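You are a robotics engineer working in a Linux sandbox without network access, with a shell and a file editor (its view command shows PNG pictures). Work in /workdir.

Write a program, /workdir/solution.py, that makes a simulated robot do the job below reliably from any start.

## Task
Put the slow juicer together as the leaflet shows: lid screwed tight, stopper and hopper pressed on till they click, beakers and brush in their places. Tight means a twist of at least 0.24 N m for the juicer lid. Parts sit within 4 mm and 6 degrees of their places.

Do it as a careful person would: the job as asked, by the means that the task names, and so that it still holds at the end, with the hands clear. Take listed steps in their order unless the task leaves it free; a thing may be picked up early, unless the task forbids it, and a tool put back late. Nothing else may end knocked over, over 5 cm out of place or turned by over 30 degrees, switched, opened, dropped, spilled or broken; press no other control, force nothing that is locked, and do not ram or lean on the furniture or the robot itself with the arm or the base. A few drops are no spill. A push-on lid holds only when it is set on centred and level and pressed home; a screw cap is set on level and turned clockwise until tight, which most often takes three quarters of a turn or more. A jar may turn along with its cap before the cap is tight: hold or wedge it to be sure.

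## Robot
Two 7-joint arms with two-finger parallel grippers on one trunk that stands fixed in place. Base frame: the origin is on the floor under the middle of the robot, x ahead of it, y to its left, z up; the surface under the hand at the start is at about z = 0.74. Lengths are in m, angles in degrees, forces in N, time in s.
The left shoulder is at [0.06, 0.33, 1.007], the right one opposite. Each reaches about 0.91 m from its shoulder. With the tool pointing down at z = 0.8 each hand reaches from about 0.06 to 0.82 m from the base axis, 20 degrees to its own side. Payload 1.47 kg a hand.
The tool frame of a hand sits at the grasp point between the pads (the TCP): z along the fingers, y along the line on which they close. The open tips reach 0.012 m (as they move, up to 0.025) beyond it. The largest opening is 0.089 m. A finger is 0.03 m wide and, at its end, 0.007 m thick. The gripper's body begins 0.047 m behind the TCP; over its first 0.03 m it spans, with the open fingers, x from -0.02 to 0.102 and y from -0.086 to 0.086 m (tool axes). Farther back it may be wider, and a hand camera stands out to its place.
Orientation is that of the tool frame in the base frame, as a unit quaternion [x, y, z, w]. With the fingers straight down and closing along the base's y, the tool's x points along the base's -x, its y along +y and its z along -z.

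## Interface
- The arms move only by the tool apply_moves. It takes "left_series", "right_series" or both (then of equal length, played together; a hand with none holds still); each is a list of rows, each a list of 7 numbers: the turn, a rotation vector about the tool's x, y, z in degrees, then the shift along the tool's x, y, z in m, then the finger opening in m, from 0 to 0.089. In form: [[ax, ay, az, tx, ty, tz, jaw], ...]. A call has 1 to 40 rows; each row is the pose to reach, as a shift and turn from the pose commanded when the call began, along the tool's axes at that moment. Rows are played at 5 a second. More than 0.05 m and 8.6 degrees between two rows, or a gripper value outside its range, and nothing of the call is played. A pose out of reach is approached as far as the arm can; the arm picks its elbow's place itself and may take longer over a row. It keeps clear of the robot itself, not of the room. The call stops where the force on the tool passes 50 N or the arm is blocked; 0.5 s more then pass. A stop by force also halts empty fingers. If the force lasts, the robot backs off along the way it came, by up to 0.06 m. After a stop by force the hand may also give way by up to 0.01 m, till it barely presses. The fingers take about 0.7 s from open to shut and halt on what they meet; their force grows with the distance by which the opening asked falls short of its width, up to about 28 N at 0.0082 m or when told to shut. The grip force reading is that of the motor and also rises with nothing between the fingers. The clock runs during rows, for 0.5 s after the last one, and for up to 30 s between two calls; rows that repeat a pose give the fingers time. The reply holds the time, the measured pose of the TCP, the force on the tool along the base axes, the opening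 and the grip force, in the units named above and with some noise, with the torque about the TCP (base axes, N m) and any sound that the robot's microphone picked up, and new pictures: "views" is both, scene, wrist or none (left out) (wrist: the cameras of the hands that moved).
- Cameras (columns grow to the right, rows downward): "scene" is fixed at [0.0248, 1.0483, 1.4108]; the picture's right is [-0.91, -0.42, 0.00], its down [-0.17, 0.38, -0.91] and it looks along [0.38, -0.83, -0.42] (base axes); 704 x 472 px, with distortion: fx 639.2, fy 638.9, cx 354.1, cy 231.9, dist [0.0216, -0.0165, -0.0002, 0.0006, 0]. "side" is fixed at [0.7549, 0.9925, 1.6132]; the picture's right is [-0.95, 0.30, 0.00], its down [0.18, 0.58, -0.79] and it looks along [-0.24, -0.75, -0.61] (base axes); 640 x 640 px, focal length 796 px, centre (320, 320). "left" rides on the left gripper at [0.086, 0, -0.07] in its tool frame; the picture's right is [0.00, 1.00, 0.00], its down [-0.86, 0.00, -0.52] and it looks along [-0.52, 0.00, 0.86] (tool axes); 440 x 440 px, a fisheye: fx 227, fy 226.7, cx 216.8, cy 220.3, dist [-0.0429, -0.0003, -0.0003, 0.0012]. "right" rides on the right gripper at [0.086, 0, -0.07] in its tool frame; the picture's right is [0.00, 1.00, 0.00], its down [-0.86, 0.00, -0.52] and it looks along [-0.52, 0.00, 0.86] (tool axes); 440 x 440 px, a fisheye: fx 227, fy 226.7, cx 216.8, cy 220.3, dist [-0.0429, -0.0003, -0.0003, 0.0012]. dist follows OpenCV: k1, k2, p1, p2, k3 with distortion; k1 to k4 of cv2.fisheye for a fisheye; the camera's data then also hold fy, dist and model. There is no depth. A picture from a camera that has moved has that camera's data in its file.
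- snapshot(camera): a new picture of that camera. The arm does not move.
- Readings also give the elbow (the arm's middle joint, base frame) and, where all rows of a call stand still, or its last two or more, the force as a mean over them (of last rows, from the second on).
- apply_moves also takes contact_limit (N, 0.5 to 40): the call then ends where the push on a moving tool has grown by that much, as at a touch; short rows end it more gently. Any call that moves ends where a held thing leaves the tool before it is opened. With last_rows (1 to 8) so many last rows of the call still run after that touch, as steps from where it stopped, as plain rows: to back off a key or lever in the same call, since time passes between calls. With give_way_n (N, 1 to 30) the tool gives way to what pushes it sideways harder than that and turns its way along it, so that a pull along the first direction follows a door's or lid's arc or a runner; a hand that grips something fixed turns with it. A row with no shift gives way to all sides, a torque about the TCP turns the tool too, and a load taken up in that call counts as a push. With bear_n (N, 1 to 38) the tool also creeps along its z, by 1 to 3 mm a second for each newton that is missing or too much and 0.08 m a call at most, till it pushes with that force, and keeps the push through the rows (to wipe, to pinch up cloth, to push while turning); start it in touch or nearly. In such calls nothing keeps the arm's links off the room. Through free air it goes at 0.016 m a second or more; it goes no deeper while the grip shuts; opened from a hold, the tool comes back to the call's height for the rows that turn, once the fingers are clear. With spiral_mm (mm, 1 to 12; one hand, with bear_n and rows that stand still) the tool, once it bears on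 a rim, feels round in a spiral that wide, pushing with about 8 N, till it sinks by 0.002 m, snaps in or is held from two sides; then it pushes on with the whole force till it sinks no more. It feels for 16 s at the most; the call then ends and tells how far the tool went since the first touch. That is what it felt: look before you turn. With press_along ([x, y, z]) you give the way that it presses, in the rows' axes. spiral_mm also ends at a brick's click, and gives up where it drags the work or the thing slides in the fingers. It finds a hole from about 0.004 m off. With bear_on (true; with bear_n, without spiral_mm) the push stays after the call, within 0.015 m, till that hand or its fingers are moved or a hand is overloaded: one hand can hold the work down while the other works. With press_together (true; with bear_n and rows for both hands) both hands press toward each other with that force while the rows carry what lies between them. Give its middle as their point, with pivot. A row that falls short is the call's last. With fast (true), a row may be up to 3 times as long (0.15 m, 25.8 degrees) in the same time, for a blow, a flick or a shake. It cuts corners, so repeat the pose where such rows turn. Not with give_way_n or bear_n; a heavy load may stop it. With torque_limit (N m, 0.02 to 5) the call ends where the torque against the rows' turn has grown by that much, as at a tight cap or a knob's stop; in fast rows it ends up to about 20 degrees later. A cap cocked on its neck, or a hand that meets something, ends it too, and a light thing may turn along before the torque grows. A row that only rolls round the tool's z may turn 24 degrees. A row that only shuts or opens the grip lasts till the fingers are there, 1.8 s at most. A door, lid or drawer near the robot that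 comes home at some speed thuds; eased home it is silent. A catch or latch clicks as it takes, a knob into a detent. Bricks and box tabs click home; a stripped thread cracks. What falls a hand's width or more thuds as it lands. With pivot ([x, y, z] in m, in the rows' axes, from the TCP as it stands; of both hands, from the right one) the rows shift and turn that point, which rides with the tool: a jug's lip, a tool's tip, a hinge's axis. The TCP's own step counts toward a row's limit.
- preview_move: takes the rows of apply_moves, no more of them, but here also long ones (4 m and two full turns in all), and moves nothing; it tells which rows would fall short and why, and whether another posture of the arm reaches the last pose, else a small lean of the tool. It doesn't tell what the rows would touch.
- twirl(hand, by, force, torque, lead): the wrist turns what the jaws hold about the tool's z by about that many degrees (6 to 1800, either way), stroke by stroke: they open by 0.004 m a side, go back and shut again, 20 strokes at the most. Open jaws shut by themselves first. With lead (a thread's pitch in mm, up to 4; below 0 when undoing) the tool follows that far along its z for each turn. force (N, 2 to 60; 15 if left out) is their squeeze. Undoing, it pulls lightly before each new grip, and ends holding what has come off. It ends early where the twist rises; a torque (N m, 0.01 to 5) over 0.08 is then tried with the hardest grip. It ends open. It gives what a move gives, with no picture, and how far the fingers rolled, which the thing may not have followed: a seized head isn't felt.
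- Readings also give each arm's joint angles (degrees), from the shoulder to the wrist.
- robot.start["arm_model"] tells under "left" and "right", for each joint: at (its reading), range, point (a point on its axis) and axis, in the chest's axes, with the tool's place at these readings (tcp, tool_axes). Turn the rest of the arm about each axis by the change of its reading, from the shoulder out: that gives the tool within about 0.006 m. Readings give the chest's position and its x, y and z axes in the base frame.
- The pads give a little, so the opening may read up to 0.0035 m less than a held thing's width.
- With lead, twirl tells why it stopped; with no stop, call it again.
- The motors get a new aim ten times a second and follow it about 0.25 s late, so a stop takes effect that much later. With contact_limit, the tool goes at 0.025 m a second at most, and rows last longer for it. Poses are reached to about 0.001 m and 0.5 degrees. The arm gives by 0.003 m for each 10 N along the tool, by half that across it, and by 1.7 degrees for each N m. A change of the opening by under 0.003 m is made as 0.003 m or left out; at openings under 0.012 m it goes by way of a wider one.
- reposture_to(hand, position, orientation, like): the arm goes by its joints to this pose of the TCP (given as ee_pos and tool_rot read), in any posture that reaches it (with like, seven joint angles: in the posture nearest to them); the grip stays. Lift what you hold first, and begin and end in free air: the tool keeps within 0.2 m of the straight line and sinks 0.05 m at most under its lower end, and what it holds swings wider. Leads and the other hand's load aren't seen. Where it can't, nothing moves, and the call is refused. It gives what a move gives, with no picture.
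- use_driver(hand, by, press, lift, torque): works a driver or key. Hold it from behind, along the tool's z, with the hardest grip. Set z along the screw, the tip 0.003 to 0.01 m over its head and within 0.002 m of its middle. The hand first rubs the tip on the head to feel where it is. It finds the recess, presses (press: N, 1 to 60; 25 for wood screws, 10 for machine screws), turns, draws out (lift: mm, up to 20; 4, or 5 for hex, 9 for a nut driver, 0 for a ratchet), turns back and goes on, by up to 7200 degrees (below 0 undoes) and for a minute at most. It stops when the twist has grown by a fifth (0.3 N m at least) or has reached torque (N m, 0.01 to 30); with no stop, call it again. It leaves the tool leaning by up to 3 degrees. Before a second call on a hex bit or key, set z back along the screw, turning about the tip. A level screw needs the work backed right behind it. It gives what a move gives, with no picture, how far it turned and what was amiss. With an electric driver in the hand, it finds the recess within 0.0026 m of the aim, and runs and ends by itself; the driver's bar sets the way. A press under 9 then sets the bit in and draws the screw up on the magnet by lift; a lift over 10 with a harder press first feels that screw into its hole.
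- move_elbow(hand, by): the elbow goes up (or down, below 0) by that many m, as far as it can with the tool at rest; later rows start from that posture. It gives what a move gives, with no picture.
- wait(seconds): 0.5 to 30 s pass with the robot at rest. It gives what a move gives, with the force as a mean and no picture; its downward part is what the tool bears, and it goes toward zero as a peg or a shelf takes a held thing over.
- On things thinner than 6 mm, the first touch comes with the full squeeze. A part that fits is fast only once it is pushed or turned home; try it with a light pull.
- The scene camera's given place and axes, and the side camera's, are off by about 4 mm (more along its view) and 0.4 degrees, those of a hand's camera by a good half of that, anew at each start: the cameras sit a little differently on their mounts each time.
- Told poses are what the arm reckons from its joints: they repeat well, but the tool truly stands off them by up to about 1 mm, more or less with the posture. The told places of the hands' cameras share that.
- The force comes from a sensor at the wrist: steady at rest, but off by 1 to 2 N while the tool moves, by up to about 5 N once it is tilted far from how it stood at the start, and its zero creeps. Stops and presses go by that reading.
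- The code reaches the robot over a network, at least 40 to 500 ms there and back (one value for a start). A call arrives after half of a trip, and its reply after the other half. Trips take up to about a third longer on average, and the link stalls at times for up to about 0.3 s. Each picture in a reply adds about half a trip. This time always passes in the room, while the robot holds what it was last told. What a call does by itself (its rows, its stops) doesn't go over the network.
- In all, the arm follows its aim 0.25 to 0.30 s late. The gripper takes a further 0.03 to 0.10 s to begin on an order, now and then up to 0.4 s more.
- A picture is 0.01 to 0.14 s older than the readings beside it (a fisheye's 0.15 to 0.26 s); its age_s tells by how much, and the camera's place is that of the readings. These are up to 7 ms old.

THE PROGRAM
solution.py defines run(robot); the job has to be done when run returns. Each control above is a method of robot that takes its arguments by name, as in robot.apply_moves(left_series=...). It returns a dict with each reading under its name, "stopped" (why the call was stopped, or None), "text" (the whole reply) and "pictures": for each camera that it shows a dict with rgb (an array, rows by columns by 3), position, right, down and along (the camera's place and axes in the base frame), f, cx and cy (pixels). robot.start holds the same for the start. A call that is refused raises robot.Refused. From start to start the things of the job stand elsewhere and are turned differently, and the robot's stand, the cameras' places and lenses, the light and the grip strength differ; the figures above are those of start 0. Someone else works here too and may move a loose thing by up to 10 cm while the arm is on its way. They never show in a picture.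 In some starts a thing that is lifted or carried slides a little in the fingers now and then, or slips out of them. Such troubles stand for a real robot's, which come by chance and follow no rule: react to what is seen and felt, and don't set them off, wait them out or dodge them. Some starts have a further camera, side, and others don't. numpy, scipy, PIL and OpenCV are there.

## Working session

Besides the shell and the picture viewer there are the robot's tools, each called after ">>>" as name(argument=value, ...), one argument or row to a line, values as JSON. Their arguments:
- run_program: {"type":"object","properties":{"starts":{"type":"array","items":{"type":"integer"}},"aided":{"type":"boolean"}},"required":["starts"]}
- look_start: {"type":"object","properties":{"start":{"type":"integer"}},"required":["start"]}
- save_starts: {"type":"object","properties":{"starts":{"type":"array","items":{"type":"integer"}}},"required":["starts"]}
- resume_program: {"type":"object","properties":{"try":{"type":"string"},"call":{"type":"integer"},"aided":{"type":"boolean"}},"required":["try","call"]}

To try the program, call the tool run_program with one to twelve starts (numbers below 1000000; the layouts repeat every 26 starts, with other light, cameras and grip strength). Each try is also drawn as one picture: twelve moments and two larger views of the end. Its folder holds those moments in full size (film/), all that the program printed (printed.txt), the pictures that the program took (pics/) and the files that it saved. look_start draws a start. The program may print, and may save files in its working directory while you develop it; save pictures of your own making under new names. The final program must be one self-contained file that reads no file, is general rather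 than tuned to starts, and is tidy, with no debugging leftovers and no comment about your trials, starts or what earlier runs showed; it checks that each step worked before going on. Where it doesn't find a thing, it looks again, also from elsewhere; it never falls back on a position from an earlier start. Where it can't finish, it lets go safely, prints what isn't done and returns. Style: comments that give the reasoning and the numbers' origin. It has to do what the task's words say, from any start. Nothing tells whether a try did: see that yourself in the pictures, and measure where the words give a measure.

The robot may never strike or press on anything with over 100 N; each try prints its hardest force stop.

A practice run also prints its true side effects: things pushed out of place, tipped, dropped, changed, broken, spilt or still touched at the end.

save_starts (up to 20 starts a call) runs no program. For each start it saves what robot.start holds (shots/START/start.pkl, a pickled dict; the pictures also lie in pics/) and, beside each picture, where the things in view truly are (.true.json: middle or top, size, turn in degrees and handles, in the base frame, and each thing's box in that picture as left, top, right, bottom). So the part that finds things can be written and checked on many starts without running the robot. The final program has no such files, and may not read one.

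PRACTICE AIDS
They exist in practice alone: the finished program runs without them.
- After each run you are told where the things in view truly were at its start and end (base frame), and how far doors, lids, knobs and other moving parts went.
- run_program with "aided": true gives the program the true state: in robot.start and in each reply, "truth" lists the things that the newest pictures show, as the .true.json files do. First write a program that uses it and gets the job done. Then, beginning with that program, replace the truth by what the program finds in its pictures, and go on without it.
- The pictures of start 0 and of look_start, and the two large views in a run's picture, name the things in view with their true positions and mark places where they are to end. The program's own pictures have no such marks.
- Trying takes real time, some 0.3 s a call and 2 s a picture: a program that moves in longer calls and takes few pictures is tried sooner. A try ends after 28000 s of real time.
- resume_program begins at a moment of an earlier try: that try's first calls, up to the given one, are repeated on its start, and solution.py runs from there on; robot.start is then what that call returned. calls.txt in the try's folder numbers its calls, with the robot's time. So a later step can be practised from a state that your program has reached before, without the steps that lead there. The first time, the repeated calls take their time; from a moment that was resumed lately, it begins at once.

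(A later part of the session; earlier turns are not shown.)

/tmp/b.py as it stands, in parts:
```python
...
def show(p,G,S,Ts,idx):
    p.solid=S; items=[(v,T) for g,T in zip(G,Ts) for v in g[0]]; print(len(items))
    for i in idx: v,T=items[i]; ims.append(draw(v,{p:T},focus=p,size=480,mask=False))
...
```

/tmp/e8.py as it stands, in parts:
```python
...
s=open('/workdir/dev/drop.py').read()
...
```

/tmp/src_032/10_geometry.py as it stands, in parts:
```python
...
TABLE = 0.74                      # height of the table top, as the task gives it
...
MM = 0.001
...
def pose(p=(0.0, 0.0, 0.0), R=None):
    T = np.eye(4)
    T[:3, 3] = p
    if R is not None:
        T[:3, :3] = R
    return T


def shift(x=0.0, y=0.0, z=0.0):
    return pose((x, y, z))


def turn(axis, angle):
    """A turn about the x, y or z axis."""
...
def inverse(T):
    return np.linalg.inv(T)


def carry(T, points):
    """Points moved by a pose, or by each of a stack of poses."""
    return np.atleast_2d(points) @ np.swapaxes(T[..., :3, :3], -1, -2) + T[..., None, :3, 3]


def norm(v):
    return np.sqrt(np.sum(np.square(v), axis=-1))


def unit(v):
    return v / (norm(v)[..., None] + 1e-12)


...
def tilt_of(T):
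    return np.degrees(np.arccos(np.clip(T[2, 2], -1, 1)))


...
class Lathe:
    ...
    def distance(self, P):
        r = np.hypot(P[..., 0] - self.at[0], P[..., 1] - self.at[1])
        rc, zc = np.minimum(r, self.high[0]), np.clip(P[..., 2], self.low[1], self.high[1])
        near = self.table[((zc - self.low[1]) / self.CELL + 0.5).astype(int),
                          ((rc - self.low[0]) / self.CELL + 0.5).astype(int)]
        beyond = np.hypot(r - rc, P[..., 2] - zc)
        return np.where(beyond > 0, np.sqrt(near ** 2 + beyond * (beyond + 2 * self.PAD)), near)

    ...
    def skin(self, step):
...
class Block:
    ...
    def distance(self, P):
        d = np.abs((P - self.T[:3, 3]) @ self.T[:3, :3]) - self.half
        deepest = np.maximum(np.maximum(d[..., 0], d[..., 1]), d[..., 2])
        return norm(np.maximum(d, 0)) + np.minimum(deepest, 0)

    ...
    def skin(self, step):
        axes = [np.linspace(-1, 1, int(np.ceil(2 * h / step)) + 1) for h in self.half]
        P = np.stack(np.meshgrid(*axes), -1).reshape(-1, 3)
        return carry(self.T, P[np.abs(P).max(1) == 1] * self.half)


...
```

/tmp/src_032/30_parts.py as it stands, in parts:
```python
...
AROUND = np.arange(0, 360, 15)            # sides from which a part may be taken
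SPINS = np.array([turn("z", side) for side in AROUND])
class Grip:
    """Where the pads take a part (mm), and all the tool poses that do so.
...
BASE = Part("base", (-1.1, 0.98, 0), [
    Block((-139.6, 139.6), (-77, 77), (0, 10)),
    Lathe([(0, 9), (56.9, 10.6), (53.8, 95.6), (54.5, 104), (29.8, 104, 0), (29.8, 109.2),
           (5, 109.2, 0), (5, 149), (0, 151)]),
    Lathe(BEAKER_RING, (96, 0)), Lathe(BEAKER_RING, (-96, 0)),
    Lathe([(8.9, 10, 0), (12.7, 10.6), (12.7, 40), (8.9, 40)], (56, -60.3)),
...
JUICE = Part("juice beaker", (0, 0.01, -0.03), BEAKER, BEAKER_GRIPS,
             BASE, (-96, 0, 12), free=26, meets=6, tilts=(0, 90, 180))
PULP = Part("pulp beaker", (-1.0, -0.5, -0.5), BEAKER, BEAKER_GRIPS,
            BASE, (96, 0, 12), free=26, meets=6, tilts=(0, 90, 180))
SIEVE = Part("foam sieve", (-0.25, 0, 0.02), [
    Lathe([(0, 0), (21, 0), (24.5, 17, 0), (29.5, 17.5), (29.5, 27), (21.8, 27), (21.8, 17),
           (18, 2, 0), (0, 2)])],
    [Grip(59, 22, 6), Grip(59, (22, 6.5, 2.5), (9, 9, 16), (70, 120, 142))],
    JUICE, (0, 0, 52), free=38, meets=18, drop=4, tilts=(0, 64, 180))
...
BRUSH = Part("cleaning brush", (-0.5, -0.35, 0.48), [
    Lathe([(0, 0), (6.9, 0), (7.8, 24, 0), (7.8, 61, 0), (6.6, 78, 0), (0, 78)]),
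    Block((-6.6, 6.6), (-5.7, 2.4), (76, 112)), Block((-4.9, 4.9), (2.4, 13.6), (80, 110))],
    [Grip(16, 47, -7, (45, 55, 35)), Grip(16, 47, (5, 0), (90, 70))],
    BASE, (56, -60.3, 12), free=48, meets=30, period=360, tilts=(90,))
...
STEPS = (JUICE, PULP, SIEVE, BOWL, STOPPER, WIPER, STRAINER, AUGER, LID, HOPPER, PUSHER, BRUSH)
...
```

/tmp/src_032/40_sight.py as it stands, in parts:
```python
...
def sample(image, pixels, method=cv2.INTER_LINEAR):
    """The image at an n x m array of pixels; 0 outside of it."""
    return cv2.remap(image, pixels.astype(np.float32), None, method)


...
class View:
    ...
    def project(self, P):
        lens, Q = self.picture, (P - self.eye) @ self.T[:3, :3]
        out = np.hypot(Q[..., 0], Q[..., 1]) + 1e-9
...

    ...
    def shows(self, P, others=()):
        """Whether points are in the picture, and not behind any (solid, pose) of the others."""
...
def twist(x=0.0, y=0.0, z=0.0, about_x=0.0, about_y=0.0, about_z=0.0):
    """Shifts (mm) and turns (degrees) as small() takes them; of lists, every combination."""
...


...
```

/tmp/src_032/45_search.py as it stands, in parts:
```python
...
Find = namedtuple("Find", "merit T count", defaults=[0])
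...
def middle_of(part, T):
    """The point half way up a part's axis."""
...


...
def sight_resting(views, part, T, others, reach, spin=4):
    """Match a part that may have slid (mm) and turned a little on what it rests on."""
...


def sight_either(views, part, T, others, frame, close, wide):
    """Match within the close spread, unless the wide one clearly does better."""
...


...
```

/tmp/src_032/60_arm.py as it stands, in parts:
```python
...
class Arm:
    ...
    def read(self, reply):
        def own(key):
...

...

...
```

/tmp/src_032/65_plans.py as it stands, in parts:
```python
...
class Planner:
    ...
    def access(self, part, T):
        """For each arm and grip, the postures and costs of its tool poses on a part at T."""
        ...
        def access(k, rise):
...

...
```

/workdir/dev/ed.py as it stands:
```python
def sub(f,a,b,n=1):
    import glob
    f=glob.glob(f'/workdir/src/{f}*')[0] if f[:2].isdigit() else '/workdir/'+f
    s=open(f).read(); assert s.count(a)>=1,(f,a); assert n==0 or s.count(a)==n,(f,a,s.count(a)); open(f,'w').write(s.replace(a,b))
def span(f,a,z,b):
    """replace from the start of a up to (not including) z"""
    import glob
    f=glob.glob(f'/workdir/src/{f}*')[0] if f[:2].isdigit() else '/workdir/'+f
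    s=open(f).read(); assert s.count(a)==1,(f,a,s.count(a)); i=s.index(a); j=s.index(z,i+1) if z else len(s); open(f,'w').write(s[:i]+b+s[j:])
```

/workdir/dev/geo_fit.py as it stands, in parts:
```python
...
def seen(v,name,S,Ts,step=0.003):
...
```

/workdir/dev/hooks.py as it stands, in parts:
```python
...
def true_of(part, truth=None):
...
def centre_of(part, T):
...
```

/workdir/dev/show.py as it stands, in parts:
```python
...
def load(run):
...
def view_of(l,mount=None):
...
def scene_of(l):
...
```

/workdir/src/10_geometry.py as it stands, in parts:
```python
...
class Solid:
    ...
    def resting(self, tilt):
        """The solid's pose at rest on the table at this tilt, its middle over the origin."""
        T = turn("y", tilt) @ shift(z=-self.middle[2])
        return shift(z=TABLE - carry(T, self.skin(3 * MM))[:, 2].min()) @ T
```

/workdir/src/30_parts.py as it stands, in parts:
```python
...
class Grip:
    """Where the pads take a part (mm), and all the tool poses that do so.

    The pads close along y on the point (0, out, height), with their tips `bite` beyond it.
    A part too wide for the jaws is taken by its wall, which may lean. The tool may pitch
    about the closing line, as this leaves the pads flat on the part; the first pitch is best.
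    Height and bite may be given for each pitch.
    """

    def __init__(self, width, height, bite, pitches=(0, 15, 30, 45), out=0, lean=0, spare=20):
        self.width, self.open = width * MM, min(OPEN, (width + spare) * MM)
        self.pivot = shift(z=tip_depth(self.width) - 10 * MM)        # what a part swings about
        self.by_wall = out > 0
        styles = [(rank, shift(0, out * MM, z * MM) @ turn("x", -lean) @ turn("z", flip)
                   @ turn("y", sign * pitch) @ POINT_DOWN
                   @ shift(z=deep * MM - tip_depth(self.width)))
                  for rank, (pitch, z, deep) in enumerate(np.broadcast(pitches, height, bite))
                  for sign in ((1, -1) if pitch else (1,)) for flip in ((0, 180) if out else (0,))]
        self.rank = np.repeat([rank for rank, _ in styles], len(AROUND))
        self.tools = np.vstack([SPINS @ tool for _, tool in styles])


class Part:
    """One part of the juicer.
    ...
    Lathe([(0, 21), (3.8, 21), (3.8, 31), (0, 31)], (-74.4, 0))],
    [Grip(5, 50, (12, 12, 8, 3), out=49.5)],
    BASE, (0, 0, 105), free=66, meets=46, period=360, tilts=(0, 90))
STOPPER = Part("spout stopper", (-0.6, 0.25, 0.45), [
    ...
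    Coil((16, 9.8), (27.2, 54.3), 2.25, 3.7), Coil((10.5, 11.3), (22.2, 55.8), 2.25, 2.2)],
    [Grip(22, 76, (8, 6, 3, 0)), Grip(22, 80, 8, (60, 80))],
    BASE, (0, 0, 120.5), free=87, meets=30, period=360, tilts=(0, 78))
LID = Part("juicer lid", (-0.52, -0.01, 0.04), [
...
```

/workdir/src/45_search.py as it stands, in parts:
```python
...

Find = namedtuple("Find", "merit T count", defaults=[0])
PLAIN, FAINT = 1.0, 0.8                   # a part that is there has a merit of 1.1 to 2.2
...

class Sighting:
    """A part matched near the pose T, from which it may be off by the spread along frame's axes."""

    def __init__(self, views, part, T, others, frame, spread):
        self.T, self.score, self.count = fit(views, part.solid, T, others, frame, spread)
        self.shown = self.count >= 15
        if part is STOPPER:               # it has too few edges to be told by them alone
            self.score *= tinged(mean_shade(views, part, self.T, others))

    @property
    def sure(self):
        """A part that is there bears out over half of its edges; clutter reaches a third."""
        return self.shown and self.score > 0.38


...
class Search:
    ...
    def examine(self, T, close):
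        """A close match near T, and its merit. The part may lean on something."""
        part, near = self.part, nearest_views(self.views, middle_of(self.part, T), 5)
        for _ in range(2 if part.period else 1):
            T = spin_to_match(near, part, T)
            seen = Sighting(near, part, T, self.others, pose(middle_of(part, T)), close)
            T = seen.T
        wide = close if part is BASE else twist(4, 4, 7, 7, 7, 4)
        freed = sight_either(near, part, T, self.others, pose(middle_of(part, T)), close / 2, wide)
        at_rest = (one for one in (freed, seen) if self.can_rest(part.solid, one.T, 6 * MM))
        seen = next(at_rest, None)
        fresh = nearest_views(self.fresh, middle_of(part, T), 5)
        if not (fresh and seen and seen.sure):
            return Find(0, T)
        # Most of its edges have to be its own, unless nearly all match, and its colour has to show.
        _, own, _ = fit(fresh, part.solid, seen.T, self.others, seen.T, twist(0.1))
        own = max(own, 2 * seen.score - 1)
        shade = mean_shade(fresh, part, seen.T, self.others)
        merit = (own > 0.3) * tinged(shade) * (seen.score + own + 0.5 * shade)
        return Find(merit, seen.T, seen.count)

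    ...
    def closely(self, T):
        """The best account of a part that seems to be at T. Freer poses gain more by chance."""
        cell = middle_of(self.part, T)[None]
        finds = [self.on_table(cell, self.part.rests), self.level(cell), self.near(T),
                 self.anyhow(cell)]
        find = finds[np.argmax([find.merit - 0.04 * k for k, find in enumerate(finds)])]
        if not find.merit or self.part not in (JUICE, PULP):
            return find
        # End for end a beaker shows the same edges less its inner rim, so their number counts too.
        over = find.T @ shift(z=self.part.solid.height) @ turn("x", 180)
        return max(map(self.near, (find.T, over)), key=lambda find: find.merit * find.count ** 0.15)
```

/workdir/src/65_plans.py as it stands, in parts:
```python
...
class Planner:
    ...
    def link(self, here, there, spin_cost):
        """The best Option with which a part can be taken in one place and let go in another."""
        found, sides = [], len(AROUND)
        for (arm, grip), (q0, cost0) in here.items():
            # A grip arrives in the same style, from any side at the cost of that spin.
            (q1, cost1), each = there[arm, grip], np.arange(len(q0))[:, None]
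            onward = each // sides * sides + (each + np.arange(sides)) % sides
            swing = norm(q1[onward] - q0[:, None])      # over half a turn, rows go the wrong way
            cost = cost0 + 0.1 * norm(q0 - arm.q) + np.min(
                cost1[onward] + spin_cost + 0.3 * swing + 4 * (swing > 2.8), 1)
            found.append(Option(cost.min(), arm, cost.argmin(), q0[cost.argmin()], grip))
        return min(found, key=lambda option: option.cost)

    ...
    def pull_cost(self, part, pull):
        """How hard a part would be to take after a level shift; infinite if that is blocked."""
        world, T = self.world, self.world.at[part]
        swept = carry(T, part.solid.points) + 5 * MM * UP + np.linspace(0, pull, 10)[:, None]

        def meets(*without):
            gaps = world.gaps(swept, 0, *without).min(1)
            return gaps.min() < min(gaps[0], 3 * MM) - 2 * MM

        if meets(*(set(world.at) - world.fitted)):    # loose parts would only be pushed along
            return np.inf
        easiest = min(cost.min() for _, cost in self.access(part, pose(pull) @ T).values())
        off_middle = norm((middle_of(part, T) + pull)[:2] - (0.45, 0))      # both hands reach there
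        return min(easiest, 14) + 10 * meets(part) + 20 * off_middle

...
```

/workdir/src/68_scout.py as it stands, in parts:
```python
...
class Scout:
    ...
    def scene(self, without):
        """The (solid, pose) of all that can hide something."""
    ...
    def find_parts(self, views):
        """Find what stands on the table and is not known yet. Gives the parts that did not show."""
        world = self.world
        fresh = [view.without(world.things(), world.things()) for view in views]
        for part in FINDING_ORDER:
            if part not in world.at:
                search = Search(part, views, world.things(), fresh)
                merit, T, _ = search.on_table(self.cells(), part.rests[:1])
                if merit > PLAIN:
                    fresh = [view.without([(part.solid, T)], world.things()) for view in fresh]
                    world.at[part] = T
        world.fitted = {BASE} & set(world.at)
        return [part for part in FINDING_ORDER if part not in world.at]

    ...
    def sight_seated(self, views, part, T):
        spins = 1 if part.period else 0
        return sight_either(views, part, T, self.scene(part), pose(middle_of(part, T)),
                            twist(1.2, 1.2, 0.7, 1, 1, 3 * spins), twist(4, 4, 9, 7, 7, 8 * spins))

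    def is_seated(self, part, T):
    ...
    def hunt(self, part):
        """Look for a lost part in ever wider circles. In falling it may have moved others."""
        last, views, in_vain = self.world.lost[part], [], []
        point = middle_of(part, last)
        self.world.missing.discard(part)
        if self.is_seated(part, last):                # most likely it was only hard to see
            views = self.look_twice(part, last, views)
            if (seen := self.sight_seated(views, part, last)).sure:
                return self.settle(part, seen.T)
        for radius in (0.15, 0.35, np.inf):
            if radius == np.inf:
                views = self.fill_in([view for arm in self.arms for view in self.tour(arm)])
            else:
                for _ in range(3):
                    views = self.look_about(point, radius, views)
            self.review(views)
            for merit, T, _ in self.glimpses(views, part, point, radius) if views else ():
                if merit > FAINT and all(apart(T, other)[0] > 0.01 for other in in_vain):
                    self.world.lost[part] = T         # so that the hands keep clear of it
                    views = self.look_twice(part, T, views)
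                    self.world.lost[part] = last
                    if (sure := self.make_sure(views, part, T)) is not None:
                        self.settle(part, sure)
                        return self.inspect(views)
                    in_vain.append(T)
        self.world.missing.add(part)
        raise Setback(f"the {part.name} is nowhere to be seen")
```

View /workdir/v/a.png

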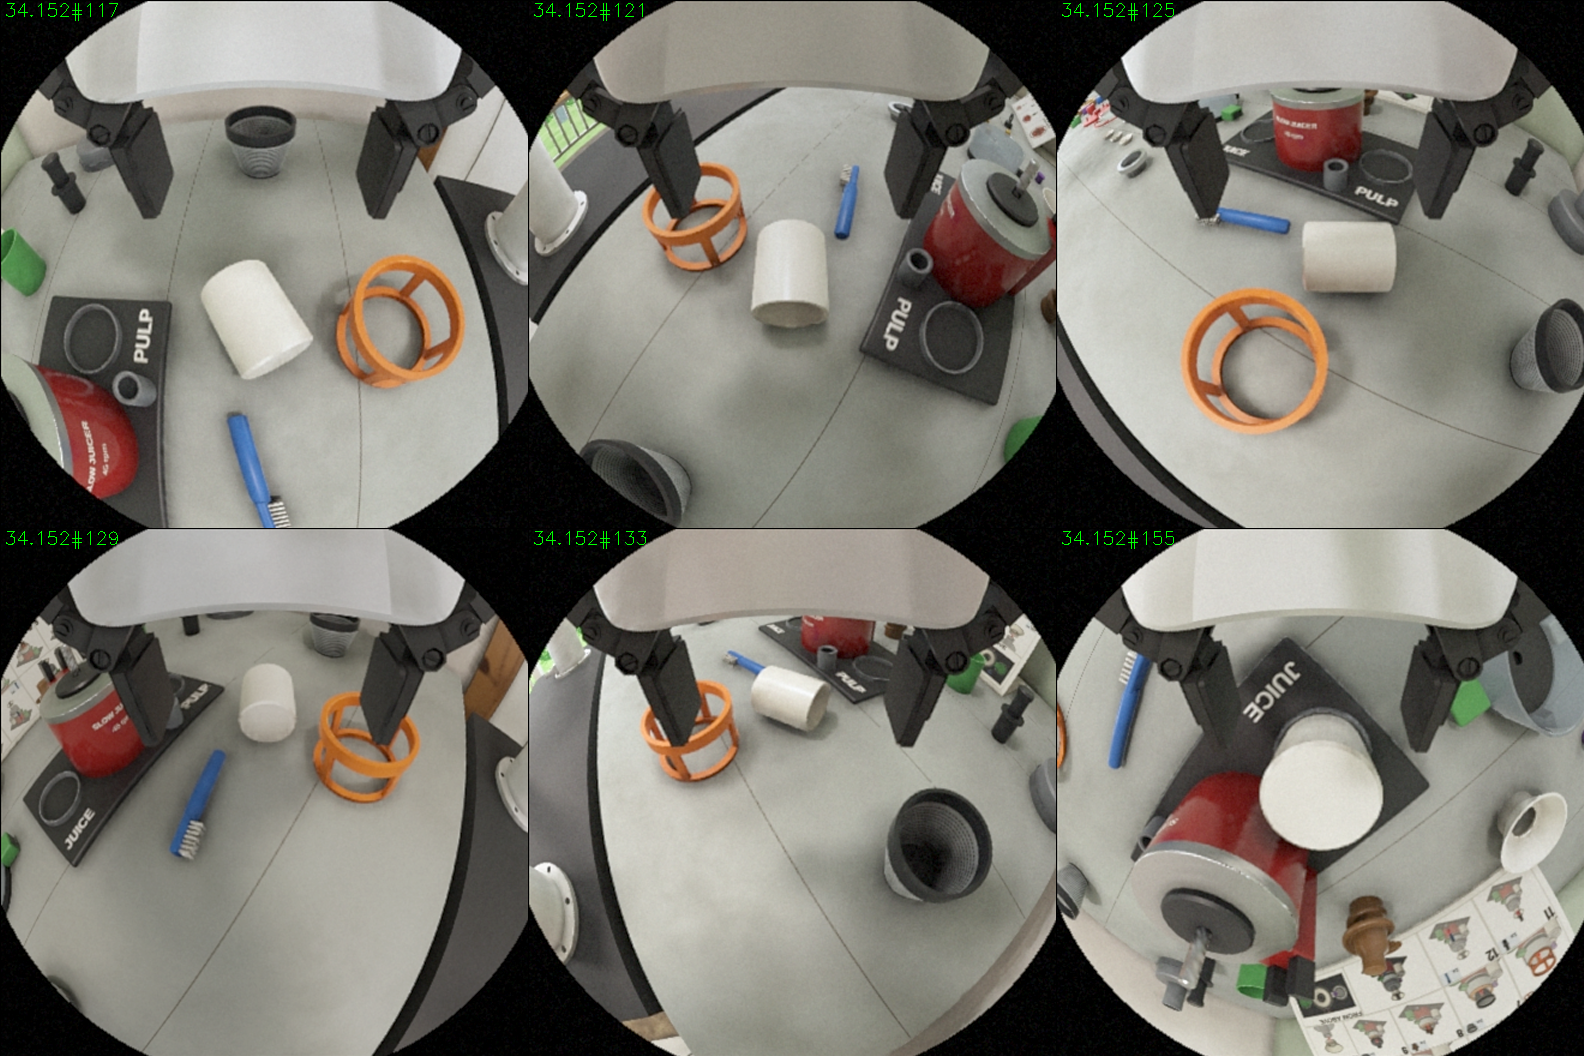

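```bash
cd /workdir && cat dev/show.py dev/hb.py | cut -c1-260; sed -n 1,40p dev/hooks.py | cut -c1-220
```

```text
# show.py run i j k ... : wrist pictures (index into the run's log) with the believed edges drawn
import sys,glob; sys.path.insert(0,'/workdir/dev')
from common import truth,start,sheet,loadpics
for f in sorted(glob.glob('/workdir/src/*.py'))+['/workdir/dev/hooks.py']: exec(compile(open(f).read(),f,'exec'))
import json
def load(run):
    run,_,st=str(run).partition('.')
    d=glob.glob(f'/workdir/runs/{int(run):03d}_start{st or "*"}')[0]; L=pickle.load(open(d+'/log.pkl','rb'))
    fs=[f for f in sorted(glob.glob(d+'/pics/*.png')) if f.endswith(('left.png','right.png'))]
    pos=[np.array(json.load(open(f[:-4]+'.json'))['position']) for f in fs]; i=0
    for l in L:
        while i<len(fs) and norm(pos[i]-l['cam']['position'])>2e-4: i+=1
        l['file']=fs[i] if i<len(fs) else None; i+=1
    return L
def view_of(l,mount=None):
    return View(dict(l['cam'],rgb=cv2.imread(l['file'])[...,::-1].copy()),l['mount'] if mount is None else mount,l['tool'],hand_balls(l['jaw']))
def scene_of(l):
    at={ALL[n]:T for n,T in l['at'].items()}
    if l['held']: at[ALL[l['held']]]=l['tool']@l['hold']
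    return at
def draw(v,at,parts=None,k=1.5,focus=None,size=None,mask=True):
    size=size or int(440*k); c=np.array([220,220.])
    if focus is not None:
        a=v.project(carry(at[focus],focus.solid.points)); c=(a.min(0)+a.max(0))/2; k=size/((a.max(0)-a.min(0)).max()+24)
    M=np.array([[-k,0,size/2+k*c[0]],[0,-k,size/2+k*c[1]]])
    im=cv2.warpAffine(v.picture['rgb'][...,::-1],M,(size,size),flags=cv2.INTER_CUBIC); im=(255*(im/255.)**0.75).astype(np.uint8)
    if mask: cv2.drawContours(im,cv2.findContours(np.uint8(cv2.warpAffine(v.usable,M,(size,size))>.5),cv2.RETR_LIST,cv2.CHAIN_APPROX_NONE)[0],-1,(255,0,255))
    for p in (at if parts is None else parts):
        P,D=v.edges(p.solid,at[p],[(o.solid,T) for o,T in at.items() if o is not p])
        if len(P):
            for q in v.project(carry(at[p],P))@M[:,:2].T+M[:,2]: cv2.circle(im,(int(round(q[0]*8)),int(round(q[1]*8))),6,(0,255,255),-1,cv2.LINE_AA,3)
    return im
if __name__=='__main__' and sys.argv[0].endswith('show.py'):
    L=load(sys.argv[1]); ims=[]
    for i in map(int,sys.argv[2:]):
        l=L[i]; im=draw(view_of(l),scene_of(l),k=1.4); cv2.putText(im,f"{i%len(L)} #{l['n']}",(4,16),0,0.6,(0,255,0)); ims.append(im)
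    sheet(ims,min(3,len(ims)))
# hunts in the logs, for offline tests
exec(open('/workdir/dev/show.py').read())
def world_of(l):
    w=World(); w.at={ALL[n]:T for n,T in l['at'].items()}; w.fitted={ALL[n] for n in l['fitted']}; w.fastened={ALL[n] for n in l['fastened']}; w.wall,w.leaflet=l['wall'],l['leaflet']; w.lost={ALL[n]:T for n,T in l['lost'].items()}; return w
def hunts(runs):
    out=[]
    for run in runs:
        L=load(run); seen=set()
        for i,l in enumerate(L):
            for n,T in l.get('lost',{}).items():
                if i and n not in L[i-1]['lost']:
                    ls=[]
                    for m in L[i:]:
                        if n not in m['lost'] or not np.allclose(m['lost'][n],T): break
                        if m['file']: ls.append(m)
                    t=next((t for m in L[i:i+30] if (t:=true_of(ALL[n],m['truth'] or [{'name':''}]))),None)
                    key=(n,tuple(np.round(t['centre'],2))) if t else None
                    if ls and t and key not in seen: seen.add(key); out.append(dict(id=f"{run}#{l['n']}",part=ALL[n],ls=ls,t=t,lost=T))
    return out
import os
HR=os.environ.get('HR','22.13 22.15 22.16 22.17 22.18 22.19').split()


# ===== DEV HOOKS =====
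import pickle, sys, time, traceback
np.set_printoptions(precision=1, suppress=True, linewidth=200)
TRUE_NAME = {'base': 'juicer base'}
ALL = {p.name: p for p in (BASE,) + STEPS}
LOG = []
STATE = {'truth': None, 'n': 0, 'pic': 0, 't': 0, 'job': None}
OFFS = {'juicing bowl': (-0.0015, 0.0095), 'cleaning brush': (0, 0.0035), 'auger': (0.0005, 0.00085)}
def true_of(part, truth=None):
    for t in (truth or STATE['truth'] or []):
        if t['name'] == TRUE_NAME.get(part.name, part.name): return t
def centre_of(part, T):
    return carry(T, np.array([*OFFS.get(part.name, (0, 0)), part.solid.height / 2]))[0]
def true_pose(part, t):
    T = turn('z', t['yaw'])
    if part is BRUSH and t['tilt'] > 45: T = T @ turn('x', -90) @ turn('z', 90)
    T[:3, 3] = t['centre'] - centre_of(part, T)
    return T
def descr(part, T):
    c = centre_of(part, T); t = true_of(part)
    s = f"c={c*1e3} yaw={yaw_of(T):.1f} tilt={tilt_of(T):.1f}"
    if t: s += f" | err={(c-t['centre'])*1e3} tyaw={t['yaw']} ttilt={t['tilt']}"
    return s
class Spy:
    def __init__(s, r): s.r = r; s.start = r.start; s.Refused = r.Refused
    def __getattr__(s, name):
        def call(**kw):
            try: rep = getattr(s.r, name)(**kw); STATE['n'] += 1
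            except s.Refused as e:
                print('REFUSED', name, e, {k: np.round(v, 3).tolist() if isinstance(v, list) else v for k, v in kw.items()}); raise
            STATE['t'] = rep.get('time', STATE['t'])
            if name == 'snapshot':
                STATE['truth'] = rep.get('truth'); return rep
            side = kw.get('hand') or ('left' if 'left_series' in kw else 'right' if 'right_series' in kw else STATE.get('side', 'left')); STATE['side'] = side
            extra = [l for l in rep['text'].split('\n') if l and not l.startswith(('time', 'left_', 'right_', 'chest', 'pictures')) and 'joints allow' not in l]
            opts = {k: (len(v) if k.endswith('series') else v) for k, v in kw.items() if k not in ('hand', 'position', 'orientation', 'like', 'press_along', 'seconds')}
            print(f"    #{STATE['n']} t={rep['time']:.1f} {name[:5]} {side[0]} p={np.array(rep[side+'_ee_pos'])*1e3} F={rep[side+'_wrist_force']} M={rep[side+'_torque']} w={rep[side+'_width']*1e3:.1f} q={np.round(rep[sid
            return rep
```

```bash
cd /workdir && export OMP_NUM_THREADS=1 && cat > dev/ends.py <<'EOF'
exec(open('/workdir/dev/hb.py').read())
DISC=np.vstack([r*MM*SPINS[:,:3,0] for r in (6,12,17,22)])
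def meas(v,E,others):
    eye=carry(inverse(E),v.eye)[0]; px=227*0.029*eye[2]/norm(eye)**2
    if px<4: return None
    P=carry(E,DISC); s=v.shows(P+0.002*E[:3,2],others)
    if s.mean()<0.6: return None
    b=sample(v.tint,v.project(P[s])[None])[0,:,0]
    A=np.c_[DISC[s,:2],np.ones(s.sum())]; res=b-A@np.linalg.lstsq(A,b,rcond=None)[0]
    R=carry(E,27*MM*SPINS[:,:3,0]); sr=v.shows(R+0.002*E[:3,2],others); br=sample(v.tint,v.project(R[sr])[None])[0,:,0]
    return px,b.std(),np.median(abs(b-np.median(b))),np.median(abs(res)),np.median(br)-np.median(b)
rows=[]
for d in sorted(glob.glob('/workdir/runs/0[23]*_start*')):
    run=f"{int(d.split('/')[-1][:3])}.{d.split('start')[1]}"
    if not os.path.exists(d+'/log.pkl') or int(run[:2])<22: continue
    L=load(run); nup=Counter()
    for l in L:
        if not l['file'] or not l['truth']: continue
        for p in (JUICE,PULP):
            t=true_of(p,l['truth']); at=scene_of(l)
            if not t or p not in at or norm(centre_of(p,at[p])-t['centre'])>0.004 or p is JUICE and SIEVE.name in l['fitted']: continue
            T=at[p]
            if t['tilt']<10:
                nup[p]+=1
                if nup[p]%3 or nup[p]>18: continue
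            v=view_of(l); others=[(o.solid,X) for o,X in at.items() if o is not p]
            T=sight_resting([v],p,T,others,2).T
            for end,E in (('top',T@shift(z=0.07)),('foot',T@turn('x',180))):
                if m:=meas(v,E,others):
                    kind='open' if t['tilt']<10 else 'shut' if t['tilt']>170 else end
                    rows.append((run,l['n'],p.name[:4],kind,*m))
pickle.dump(rows,open('/tmp/ends.pkl','wb'))
EOF
time python dev/ends.py; python - <<'EOF'
import pickle,numpy as np
R=pickle.load(open('/tmp/ends.pkl','rb')); np.set_printoptions(precision=3,suppress=True,linewidth=200)
for p in ('juic','pulp'):
  for k in ('open','shut','top','foot'):
    for lo,hi in ((4,10),(10,18),(18,999)):
        a=np.array([r[4:] for r in R if r[2]==p and r[3]==k and lo<=r[4]<hi])
        if len(a): print(p,k,lo,len(a),*[np.percentile(a[:,i],[0,10,50,90,100]) for i in (1,2,4)])
EOF
```

```text
Traceback (most recent call last):
  File "/workdir/dev/ends.py", line 29, in <module>
    if m:=meas(v,E,others):
          ~~~~^^^^^^^^^^^^
  File "/workdir/dev/ends.py", line 10, in meas
    R=carry(E,27*MM*SPINS[:,:3,0]); sr=v.shows(R+0.002*E[:3,2],others); br=sample(v.tint,v.project(R[sr])[None])[0,:,0]
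                                                                           ~~~~~~^^^^^^^^^^^^^^^^^^^^^^^^^^^^^^^
  File "/workdir/src/40_sight.py", line 14, in sample
    return cv2.remap(image, pixels.astype(np.float32), None, method)
           ~~~~~~~~~^^^^^^^^^^^^^^^^^^^^^^^^^^^^^^^^^^^^^^^^^^^^^^^^
cv2.error: OpenCV(4.12.0) /io/opencv/modules/imgproc/src/imgwarp.cpp:1703: error: (-215:Assertion failed) !_map1.empty() in function 'remap'


real	0m9.329s
user	0m8.602s
sys	0m0.172s
Traceback (most recent call last):
  File "<stdin>", line 2, in <module>
FileNotFoundError: [Errno 2] No such file or directory: '/tmp/ends.pkl'
```

```bash
cd /workdir && export OMP_NUM_THREADS=1 && sed -i 's/sr=v.shows(R+0.002\*E\[:3,2\],others);/sr=v.shows(R+0.002*E[:3,2],others); sr[0]|=not sr.any();/' dev/ends.py && cat > dev/ends2.py <<'EOF'
import pickle,numpy as np
R=pickle.load(open('/tmp/ends.pkl','rb')); np.set_printoptions(precision=3,suppress=True,linewidth=200)
for p in ('juic','pulp'):
  for k in ('open','shut','top','foot'):
    for lo,hi in ((4,10),(10,18),(18,999)):
        a=np.array([r[4:] for r in R if r[2]==p and r[3]==k and lo<=r[4]<hi])
        if len(a): print(p,k,lo,len(a),*[np.percentile(a[:,i],[0,10,50,90,100]) for i in (1,2,4)])
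EOF
time python dev/ends.py; python dev/ends2.py
```

```text
juic open 4 5 [0.123 0.126 0.137 0.184 0.193] [0.081 0.086 0.095 0.128 0.143] [0.086 0.147 0.313 0.774 0.902]
juic open 10 7 [0.101 0.124 0.172 0.329 0.481] [0.076 0.082 0.117 0.286 0.43 ] [0.286 0.286 0.396 0.911 0.987]
juic open 18 33 [0.16  0.203 0.33  0.463 0.529] [0.088 0.1   0.198 0.329 0.463] [0.078 0.581 0.839 1.219 1.384]
juic shut 4 15 [0.01  0.011 0.042 0.406 0.49 ] [0.004 0.005 0.019 0.052 0.07 ] [-0.217 -0.154 -0.093 -0.04   0.143]
juic shut 10 44 [0.009 0.012 0.029 0.127 0.293] [0.003 0.004 0.01  0.03  0.118] [-0.222 -0.168 -0.079 -0.007  0.034]
juic shut 18 61 [0.006 0.014 0.04  0.11  0.688] [0.003 0.006 0.015 0.048 0.526] [-0.205 -0.176 -0.072  0.008  0.324]
juic top 4 3 [0.06  0.061 0.066 0.085 0.089] [0.038 0.039 0.045 0.056 0.058] [0.075 0.098 0.191 0.191 0.191]
juic top 10 2 [0.039 0.048 0.082 0.117 0.126] [0.02  0.027 0.053 0.08  0.087] [0.167 0.186 0.261 0.336 0.355]
juic top 18 6 [0.077 0.078 0.24  0.466 0.516] [0.05  0.054 0.144 0.341 0.405] [-0.061 -0.051  0.535  1.11   1.18 ]
juic foot 4 1 [0.043 0.043 0.043 0.043 0.043] [0.031 0.031 0.031 0.031 0.031] [-0.009 -0.009 -0.009 -0.009 -0.009]
juic foot 10 1 [0.052 0.052 0.052 0.052 0.052] [0.023 0.023 0.023 0.023 0.023] [-0.055 -0.055 -0.055 -0.055 -0.055]
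juic foot 18 1 [0.012 0.012 0.012 0.012 0.012] [0.008 0.008 0.008 0.008 0.008] [-0.005 -0.005 -0.005 -0.005 -0.005]
pulp open 4 5 [0.185 0.201 0.228 0.254 0.26 ] [0.096 0.099 0.115 0.15  0.16 ] [0.35  0.493 0.725 1.063 1.28 ]
pulp open 10 10 [0.12  0.148 0.212 0.444 0.555] [0.073 0.082 0.159 0.274 0.306] [0.525 0.639 1.303 1.622 1.675]
pulp open 18 29 [0.155 0.184 0.262 0.427 0.468] [0.094 0.119 0.177 0.269 0.359] [0.785 0.937 1.244 1.75  1.98 ]
pulp top 4 1 [0.097 0.097 0.097 0.097 0.097] [0.07 0.07 0.07 0.07 0.07] [0.235 0.235 0.235 0.235 0.235]
pulp top 10 4 [0.116 0.118 0.128 0.191 0.216] [0.063 0.066 0.086 0.142 0.161] [0.162 0.323 0.749 0.807 0.811]
pulp top 18 3 [0.144 0.153 0.191 0.244 0.257] [0.103 0.111 0.145 0.159 0.163] [0.701 0.705 0.718 0.825 0.852]
pulp foot 4 1 [0.306 0.306 0.306 0.306 0.306] [0.041 0.041 0.041 0.041 0.041] [0.028 0.028 0.028 0.028 0.028]
pulp foot 18 1 [0.178 0.178 0.178 0.178 0.178] [0.115 0.115 0.115 0.115 0.115] [0.668 0.668 0.668 0.668 0.668]
real	0m23.912s
user	0m21.688s
sys	0m0.557s
```

```bash
cd /workdir && export OMP_NUM_THREADS=1 && cat dev/p2.py && cat > dev/hull.py <<'EOF'
exec(open('/workdir/dev/show.py').read())
from scipy.spatial import ConvexHull
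for p in STEPS:
    P=p.solid.skin(0.002); lo,hi=P.min(0),P.max(0); X=np.random.default_rng(0).uniform(lo,hi,(200000,3)); com=X[p.solid.distance(X)<0].mean(0)
    H=P[ConvexHull(P).vertices]; o=[]
    for c in (com,com*[1,1,0]+[0,0,p.solid.middle[2]]):
        D=unit(np.random.default_rng(1).normal(size=(400,3))); h=lambda D:((H-c)@D.reshape(-1,3).T).max(0).reshape(D.shape[:-1])
        rg=np.random.default_rng(2)
        for it in range(70):
            C=unit(D[:,None]+np.r_[0,np.ones(11)][:,None]*rg.normal(size=(len(D),12,3))*(0.04 if it<55 else 0.01)); D=C[np.arange(len(D)),h(C).argmin(1)]
        t=np.round(np.degrees(np.arccos(-D[:,2]))/3)*3; o.append(' '.join(f'{k:.0f}:{n/4:.0f}%' for k,n in sorted(Counter(t).items()) if n>3))
    print(p.name,[round(tilt_of(r)) for r in p.rests],'com',com[2].round(3),'|',' || '.join(o))
EOF
python dev/hull.py
```

```text
# p2.py N part... : can a dropped part be got from resting poses that touch the base, lie on its plate, or are far off?
exec(open('/workdir/dev/fake.py').read()); blind()
import os; N=int(sys.argv[1])
for p in [q for q in STEPS if not sys.argv[2:] or any(a in q.name for a in sys.argv[2:])]:
  for rest in p.rests:
    rng=np.random.default_rng(1); res=Counter(); bad=[]; t0=time.time()
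    for i in range(N):
        n=rng.integers(26); r,j=make(n); w=j.world; kind=os.environ.get('KIND') or ['touch','plate','touch','free'][i%4]
        for q in STEPS[:STEPS.index(p)]: w.at[q]=w.seat(q); w.fitted.add(q)
        for tries in range(9999):
            if tries==300: kind='touch'
            xy=w.at[BASE][:2,3]+rng.uniform(-1,1,2)*(0.35 if kind=='free' else 0.2); h=rng.random()*360
            x,y,_=carry(inverse(w.at[BASE]),np.r_[xy,0])[0]
            if (kind=='plate')!=(abs(x)<.135 and abs(y)<.072): continue
            T=shift(*xy,0.0105*(kind=='plate'))@turn('z',h)@rest
            if p is BOWL and is_lying(rest): T=T@turn('z',90)
            P=carry(T,p.solid.points); gaps=[s.distance(carry(inverse(A),P)).min() for s,A in w.things(p)+[(LEAFLET,w.leaflet)]]
            if min(gaps)>0 and P[:,1].min()>w.wall and .22<xy[0]<.81 and (kind!='touch' or gaps[0]<0.004): break
        w.at[p]=T; out.clear()
        try:
            for k in range(4):
                try: j.assemble(p); break
                except Setback:
                    if k==3: raise
            res['raked' if any('rake' in o for o in out) else 'ok']+=1
        except Setback as e: bad.append(f"L{n}{kind}({xy[0]:.2f},{xy[1]:.2f})[{x*1e3:.0f},{y*1e3:.0f}]h{h:.0f} {' '.join(out)} "+str(e).replace('no hand can get at',''))
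    print(f"{p.name} t{tilt_of(rest):.0f}: {res['ok']}+{res['raked']}/{N} {(time.time()-t0)/N:.0f}s",'; '.join(bad[:5]),flush=True)
juice beaker [0, 90, 180] com 0.03 | 0:18% 90:72% 180:9% || 0:15% 90:74% 180:10%
pulp beaker [0, 90, 180] com 0.03 | 0:18% 90:72% 180:9% || 0:15% 90:74% 180:10%
foam sieve [0, 64, 180] com 0.016 | 0:23% 63:49% 180:28% || 0:28% 63:47% 180:24%
juicing bowl [0, 90] com 0.016 | 0:55% 90:22% 102:3% 180:19% || 0:39% 90:19% 102:15% 180:27%
spout stopper [0, 85, 180] com 0.012 | 0:13% 84:71% 180:16% || 0:16% 84:71% 180:13%
wiper frame [0, 88, 180] com 0.035 | 0:24% 87:54% 180:22% || 0:28% 87:52% 180:20%
strainer cone [0, 76, 180] com 0.036 | 0:13% 75:71% 180:16% || 0:13% 75:71% 180:16%
auger [0, 78] com 0.035 | 0:10% 78:70% 108:14% 111:5% || 0:6% 78:46% 108:24% 111:7% 114:10% 117:5%
juicer lid [0, 119] com 0.035 | 0:29% 120:70% 180:1% || 0:22% 120:75% 180:3%
juicer hopper [0, 65, 180] com 0.021 | 0:22% 66:53% 180:25% || 0:22% 66:54% 180:24%
food pusher [0, 83, 100] com 0.044 | 0:4% 84:96% || 0:4% 84:58% 99:38%
cleaning brush [90] com 0.059 | 84:12% 87:1% 90:86% || 84:13% 87:1% 90:85%
```

```bash
cd /workdir && export OMP_NUM_THREADS=1 && cp -r src /tmp/src_034 && python - <<'EOF'
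exec(open('dev/ed.py').read())
sub('10','''        """The solid's pose at rest on the table at this tilt, its middle over the origin."""
        T = turn("y", tilt) @ shift(z=-self.middle[2])
        return shift(z=TABLE - carry(T, self.skin(3 * MM))[:, 2].min()) @ T
''','''        """The solid's pose on the table at this tilt, on its lower side, over the origin."""
        sides = [turn("y", tilt) @ turn("z", spin) @ shift(z=-self.middle[2]) for spin in (0, 180)]
        lows = carry(np.array(sides), self.skin(3 * MM))[..., 2].min(1)
        k = int(lows[1] > lows[0] + 1 * MM)
        return shift(z=TABLE - lows[k]) @ sides[k]
''')
sub('30','''    [Grip(22, 76, (8, 6, 3, 0)), Grip(22, 80, 8, (60, 80))],
    BASE, (0, 0, 120.5), free=87, meets=30, period=360, tilts=(0, 78))''','''    [Grip(22, 76, (8, 6, 3, 0)), Grip(22, (80, 80, 77, 78), (8, 8, 2, 6), (60, 80, 80, 100))],
    BASE, (0, 0, 120.5), free=87, meets=30, period=360, tilts=(0, 78, 107))''')
sub('30','''    Height and bite may be given for each pitch.
    """

    def __init__(self, width, height, bite, pitches=(0, 15, 30, 45), out=0, lean=0, spare=20):
''','''    Height and bite may be given for each pitch. A lug is taken in a frame of its own.
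    """

    def __init__(self, width, height, bite, pitches=(0, 15, 30, 45), out=0, lean=0, spare=20,
                 lug=None):
''')
sub('30','''        self.rank = np.repeat([rank for rank, _ in styles], len(AROUND))
        self.tools = np.vstack([SPINS @ tool for _, tool in styles])
''','''        self.rank = np.repeat([rank for rank, _ in styles], len(AROUND))
        self.tools = np.vstack([SPINS @ (T if lug is None else lug @ T) for _, T in styles])
        # A lug is at one side only; the other poses serve to set the part down turned.
        self.takes = np.tile((AROUND == 0) | (lug is None), len(styles))
''')
sub('30','''    [Grip(5, 50, (12, 12, 8, 3), out=49.5)],
    BASE, (0, 0, 105), free=66, meets=46, period=360, tilts=(0, 90))''','''    [Grip(5, 50, (12, 12, 8, 3), out=49.5),
     Grip(12, 20, (0, 2), (135, 160), lug=turn("z", 90) @ shift(x=66 * MM))],
    BASE, (0, 0, 105), free=66, meets=46, period=360, tilts=(0, 90, 180))''')
sub('65','''            cost = cost0 + 0.1 * norm(q0 - arm.q) + np.min(
''','''            cost = np.where(grip.takes, cost0, np.inf) + 0.1 * norm(q0 - arm.q) + np.min(
''')
sub('45','''class Sighting:
''','''def mouth_shade(views, T, others):
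    """How plainly a beaker's top end is hollow; below 0 if it is flat.

    A mouth is darker inside than on its rim, by a tenth at least. A foot is lit evenly.
    """
    top, shade = T @ shift(z=JUICE.solid.height), 0.0
    rings = [carry(top, radius * MM * SPINS[:, :3, 0]) for radius in (27, 15)]
    for view in views:
        shown = [P[view.shows(P, others)] for P in rings]
        if min(map(len, shown)) > 12 and unit(view.eye - top[:3, 3]) @ top[:3, 2] > 0.2:
            rim, inside = (np.median(sample(view.tint, view.project(P[None]))[..., 0])
                           for P in shown)
            shade += np.clip(rim - inside - 0.1, -0.2, 0.2)
    return shade


def end_to_match(views, part, T, others):
    """End for end a beaker has much the same edges; T, turned over if the shade calls for it."""
    if part not in (JUICE, PULP):
        return T
    over = T @ shift(z=part.solid.height) @ turn("x", 180)
    return over if mouth_shade(views, over, others) > mouth_shade(views, T, others) + 0.05 else T


class Sighting:
''')
sub('45','''        find = finds[np.argmax([find.merit - 0.04 * k for k, find in enumerate(finds)])]
        if not find.merit or self.part not in (JUICE, PULP):
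            return find
        # End for end a beaker shows the same edges less its inner rim, so their number counts too.
        over = find.T @ shift(z=self.part.solid.height) @ turn("x", 180)
        return max(map(self.near, (find.T, over)), key=lambda find: find.merit * find.count ** 0.15)
''','''        merit, T = finds[np.argmax([find.merit - 0.04 * k for k, find in enumerate(finds)])]
        return Find(merit, end_to_match(self.views, self.part, T, self.others) if merit else T)
''')
sub('45','''Find = namedtuple("Find", "merit T count", defaults=[0])''','''Find = namedtuple("Find", "merit T")''')
sub('45','''Find(merit, seen.T, seen.count)''','''Find(merit, seen.T)''')
sub('68','''        return sight_either(views, part, T, self.scene(part), pose(middle_of(part, T)),
                            twist(1.2, 1.2, 0.7, 1, 1, 3 * spins), twist(4, 4, 9, 7, 7, 8 * spins))
''','''        seen = sight_either(views, part, T, self.scene(part), pose(middle_of(part, T)),
                            twist(1.2, 1.2, 0.7, 1, 1, 3 * spins), twist(4, 4, 9, 7, 7, 8 * spins))
        seen.T = end_to_match(views, part, seen.T, self.scene(part))
        return seen
''')
EOF
sed -i 's/merit, T, _ = /merit, T = /; s/for merit, T, _ in/for merit, T in/' src/68_scout.py; grep -n "count\|, _ *=" dev/hooks.py | cut -c1-200; awk 'length>100' src/*.py; (python dev/p2.py 12 bowl > /tmp/o1 2>&1 &  python dev/p2.py 12 auger > /tmp/o2 2>&1; wait); cut -c1-700 /tmp/o1 /tmp/o2
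```

```text
52:def brief(p, r): return f"{p.name} s={r.score:.2f} n={r.count} {'' if r.sure else 'UNSURE '}{descr(p, r.T)}"
71:    wrap_method(Search, 'examine', lambda j, r, dt, *a: r.merit and print(f"  search {sys._getframe(2).f_code.co_name} {j.part.name} n={r.count} {descr(j.part, r.T)} merit={r.merit:.2f}"))
juicing bowl t0: 12+0/12 2s 
juicing bowl t90: 11+1/12 6s 
juicing bowl t180: 5+4/12 20s L13touch(0.48,0.04)[-173,-114]h223 rake277@0.48,0.04 rake327@0.43,-0.01 rake214@0.43,-0.08 rake251@0.44,-0.01 the juicing bowl had to be drawn clear; L23touch(0.72,-0.05)[19,130]h298 rake150@0.72,-0.05 rake164@0.72,0.02 rake111@0.72,-0.05 rake156@0.72,0.02 the juicing bowl had to be drawn clear; L14touch(0.71,-0.14)[15,129]h266 rake62@0.71,-0.14 rake117@0.71,-0.07 rake42@0.71,-0.14 rake109@0.71,-0.07 the juicing bowl had to be drawn clear
auger t0: 11+1/12 3s 
auger t78: 12+0/12 3s 
auger t107: 9+3/12 9s 
```

```bash
cd /workdir && export OMP_NUM_THREADS=1 && python - <<'EOF'
exec(open('dev/ed.py').read())
sub('65','''        easiest = min(cost.min() for _, cost in self.access(part, pose(pull) @ T).values())
''','''        easiest = min(cost[grip.takes].min()
                      for (_, grip), (_, cost) in self.access(part, pose(pull) @ T).items())
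''')
EOF
sed -i 's/ n={r.count} {descr(j.part, r.T)} merit/ {descr(j.part, r.T)} merit/' dev/hooks.py
cat > dev/ends3.py <<'EOF'
exec(open('/workdir/dev/hb.py').read())
bad=Counter()
for d in sorted(glob.glob('/workdir/runs/0[23]*_start*')):
    run=f"{int(d.split('/')[-1][:3])}.{d.split('start')[1]}"
    if not os.path.exists(d+'/log.pkl') or int(run[:2])<22: continue
    L=load(run)
    for i,l in enumerate(L[:-1]):
        for p in (JUICE,PULP):
            m=L[i+1]
            if p.name in l.get('lost',{}) and p.name in m['at']:
                ls=[]
                for x in L[i::-1]:
                    if p.name not in x['lost']: break
                    if x['file']: ls.append(x)
                at=scene_of(m); others=[(o.solid,X) for o,X in at.items() if o is not p]; vs=[view_of(x) for x in ls[:5]]; T=at[p]
                print(run,l['n'],p.name[:4],'t%.0f'%tilt_of(T),'%.2f %.2f'%(mouth_shade(vs,T,others),mouth_shade(vs,T@shift(z=.07)@turn('x',180),others)),end=' | ')
            elif p.name not in l['fitted'] and p.name in m['fitted'] and l['file']:
                at=scene_of(m); others=[(o.solid,X) for o,X in at.items() if o is not p]
                bad[p.name[:4],round(float(mouth_shade([view_of(l)],at[p],others)),1)]+=1
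    if L[-1]['file'] and BRUSH.name in L[-1]['fitted']:
        at=scene_of(L[-1]); vs=[view_of(x) for x in L[-3:]]
        for p in (JUICE,PULP):
            if p in at: bad['end',p.name[:4],round(float(mouth_shade(vs,at[p],[(o.solid,X) for o,X in at.items() if o is not p])),1)]+=1
print(); print(bad)
EOF
(python dev/p2.py 12 bowl > /tmp/o1 2>&1 &  python dev/ends3.py > /tmp/o2 2>&1; wait); cut -c1-1700 /tmp/o1 /tmp/o2
```

```text
juicing bowl t0: 12+0/12 2s 
juicing bowl t90: 11+1/12 5s 
juicing bowl t180: 5+4/12 19s L13touch(0.48,0.04)[-173,-114]h223 rake277@0.48,0.04 rake355@0.43,-0.01 rake145@0.44,-0.07 rake325@0.43,-0.01 the juicing bowl had to be drawn clear; L23touch(0.72,-0.05)[19,130]h298 rake124@0.72,-0.05 rake172@0.72,0.02 rake120@0.72,-0.05 rake210@0.72,0.02 the juicing bowl had to be drawn clear; L14touch(0.71,-0.14)[15,129]h266 rake62@0.71,-0.14 rake105@0.71,-0.07 rake38@0.71,-0.14 rake106@0.71,-0.07 the juicing bowl had to be drawn clear
22.13 67 pulp t77 0.60 0.00 | 22.15 51 juic t131 0.00 0.00 | 22.15 77 juic t118 0.00 -0.20 | 22.15 97 juic t91 0.00 -0.20 | 22.15 114 juic t137 0.00 -0.20 | 22.15 141 juic t162 0.00 0.90 | 22.15 204 pulp t0 0.60 0.00 | 22.16 49 juic t90 0.00 -0.21 | 22.16 127 pulp t90 0.40 0.00 | 22.17 53 juic t0 0.40 0.00 | 22.18 48 juic t0 0.60 0.00 | Traceback (most recent call last):
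  File "/workdir/dev/ends3.py", line 20, in <module>
    if L[-1]['file'] and BRUSH.name in L[-1]['fitted']:
       ~^^^^
IndexError: list index out of range
```

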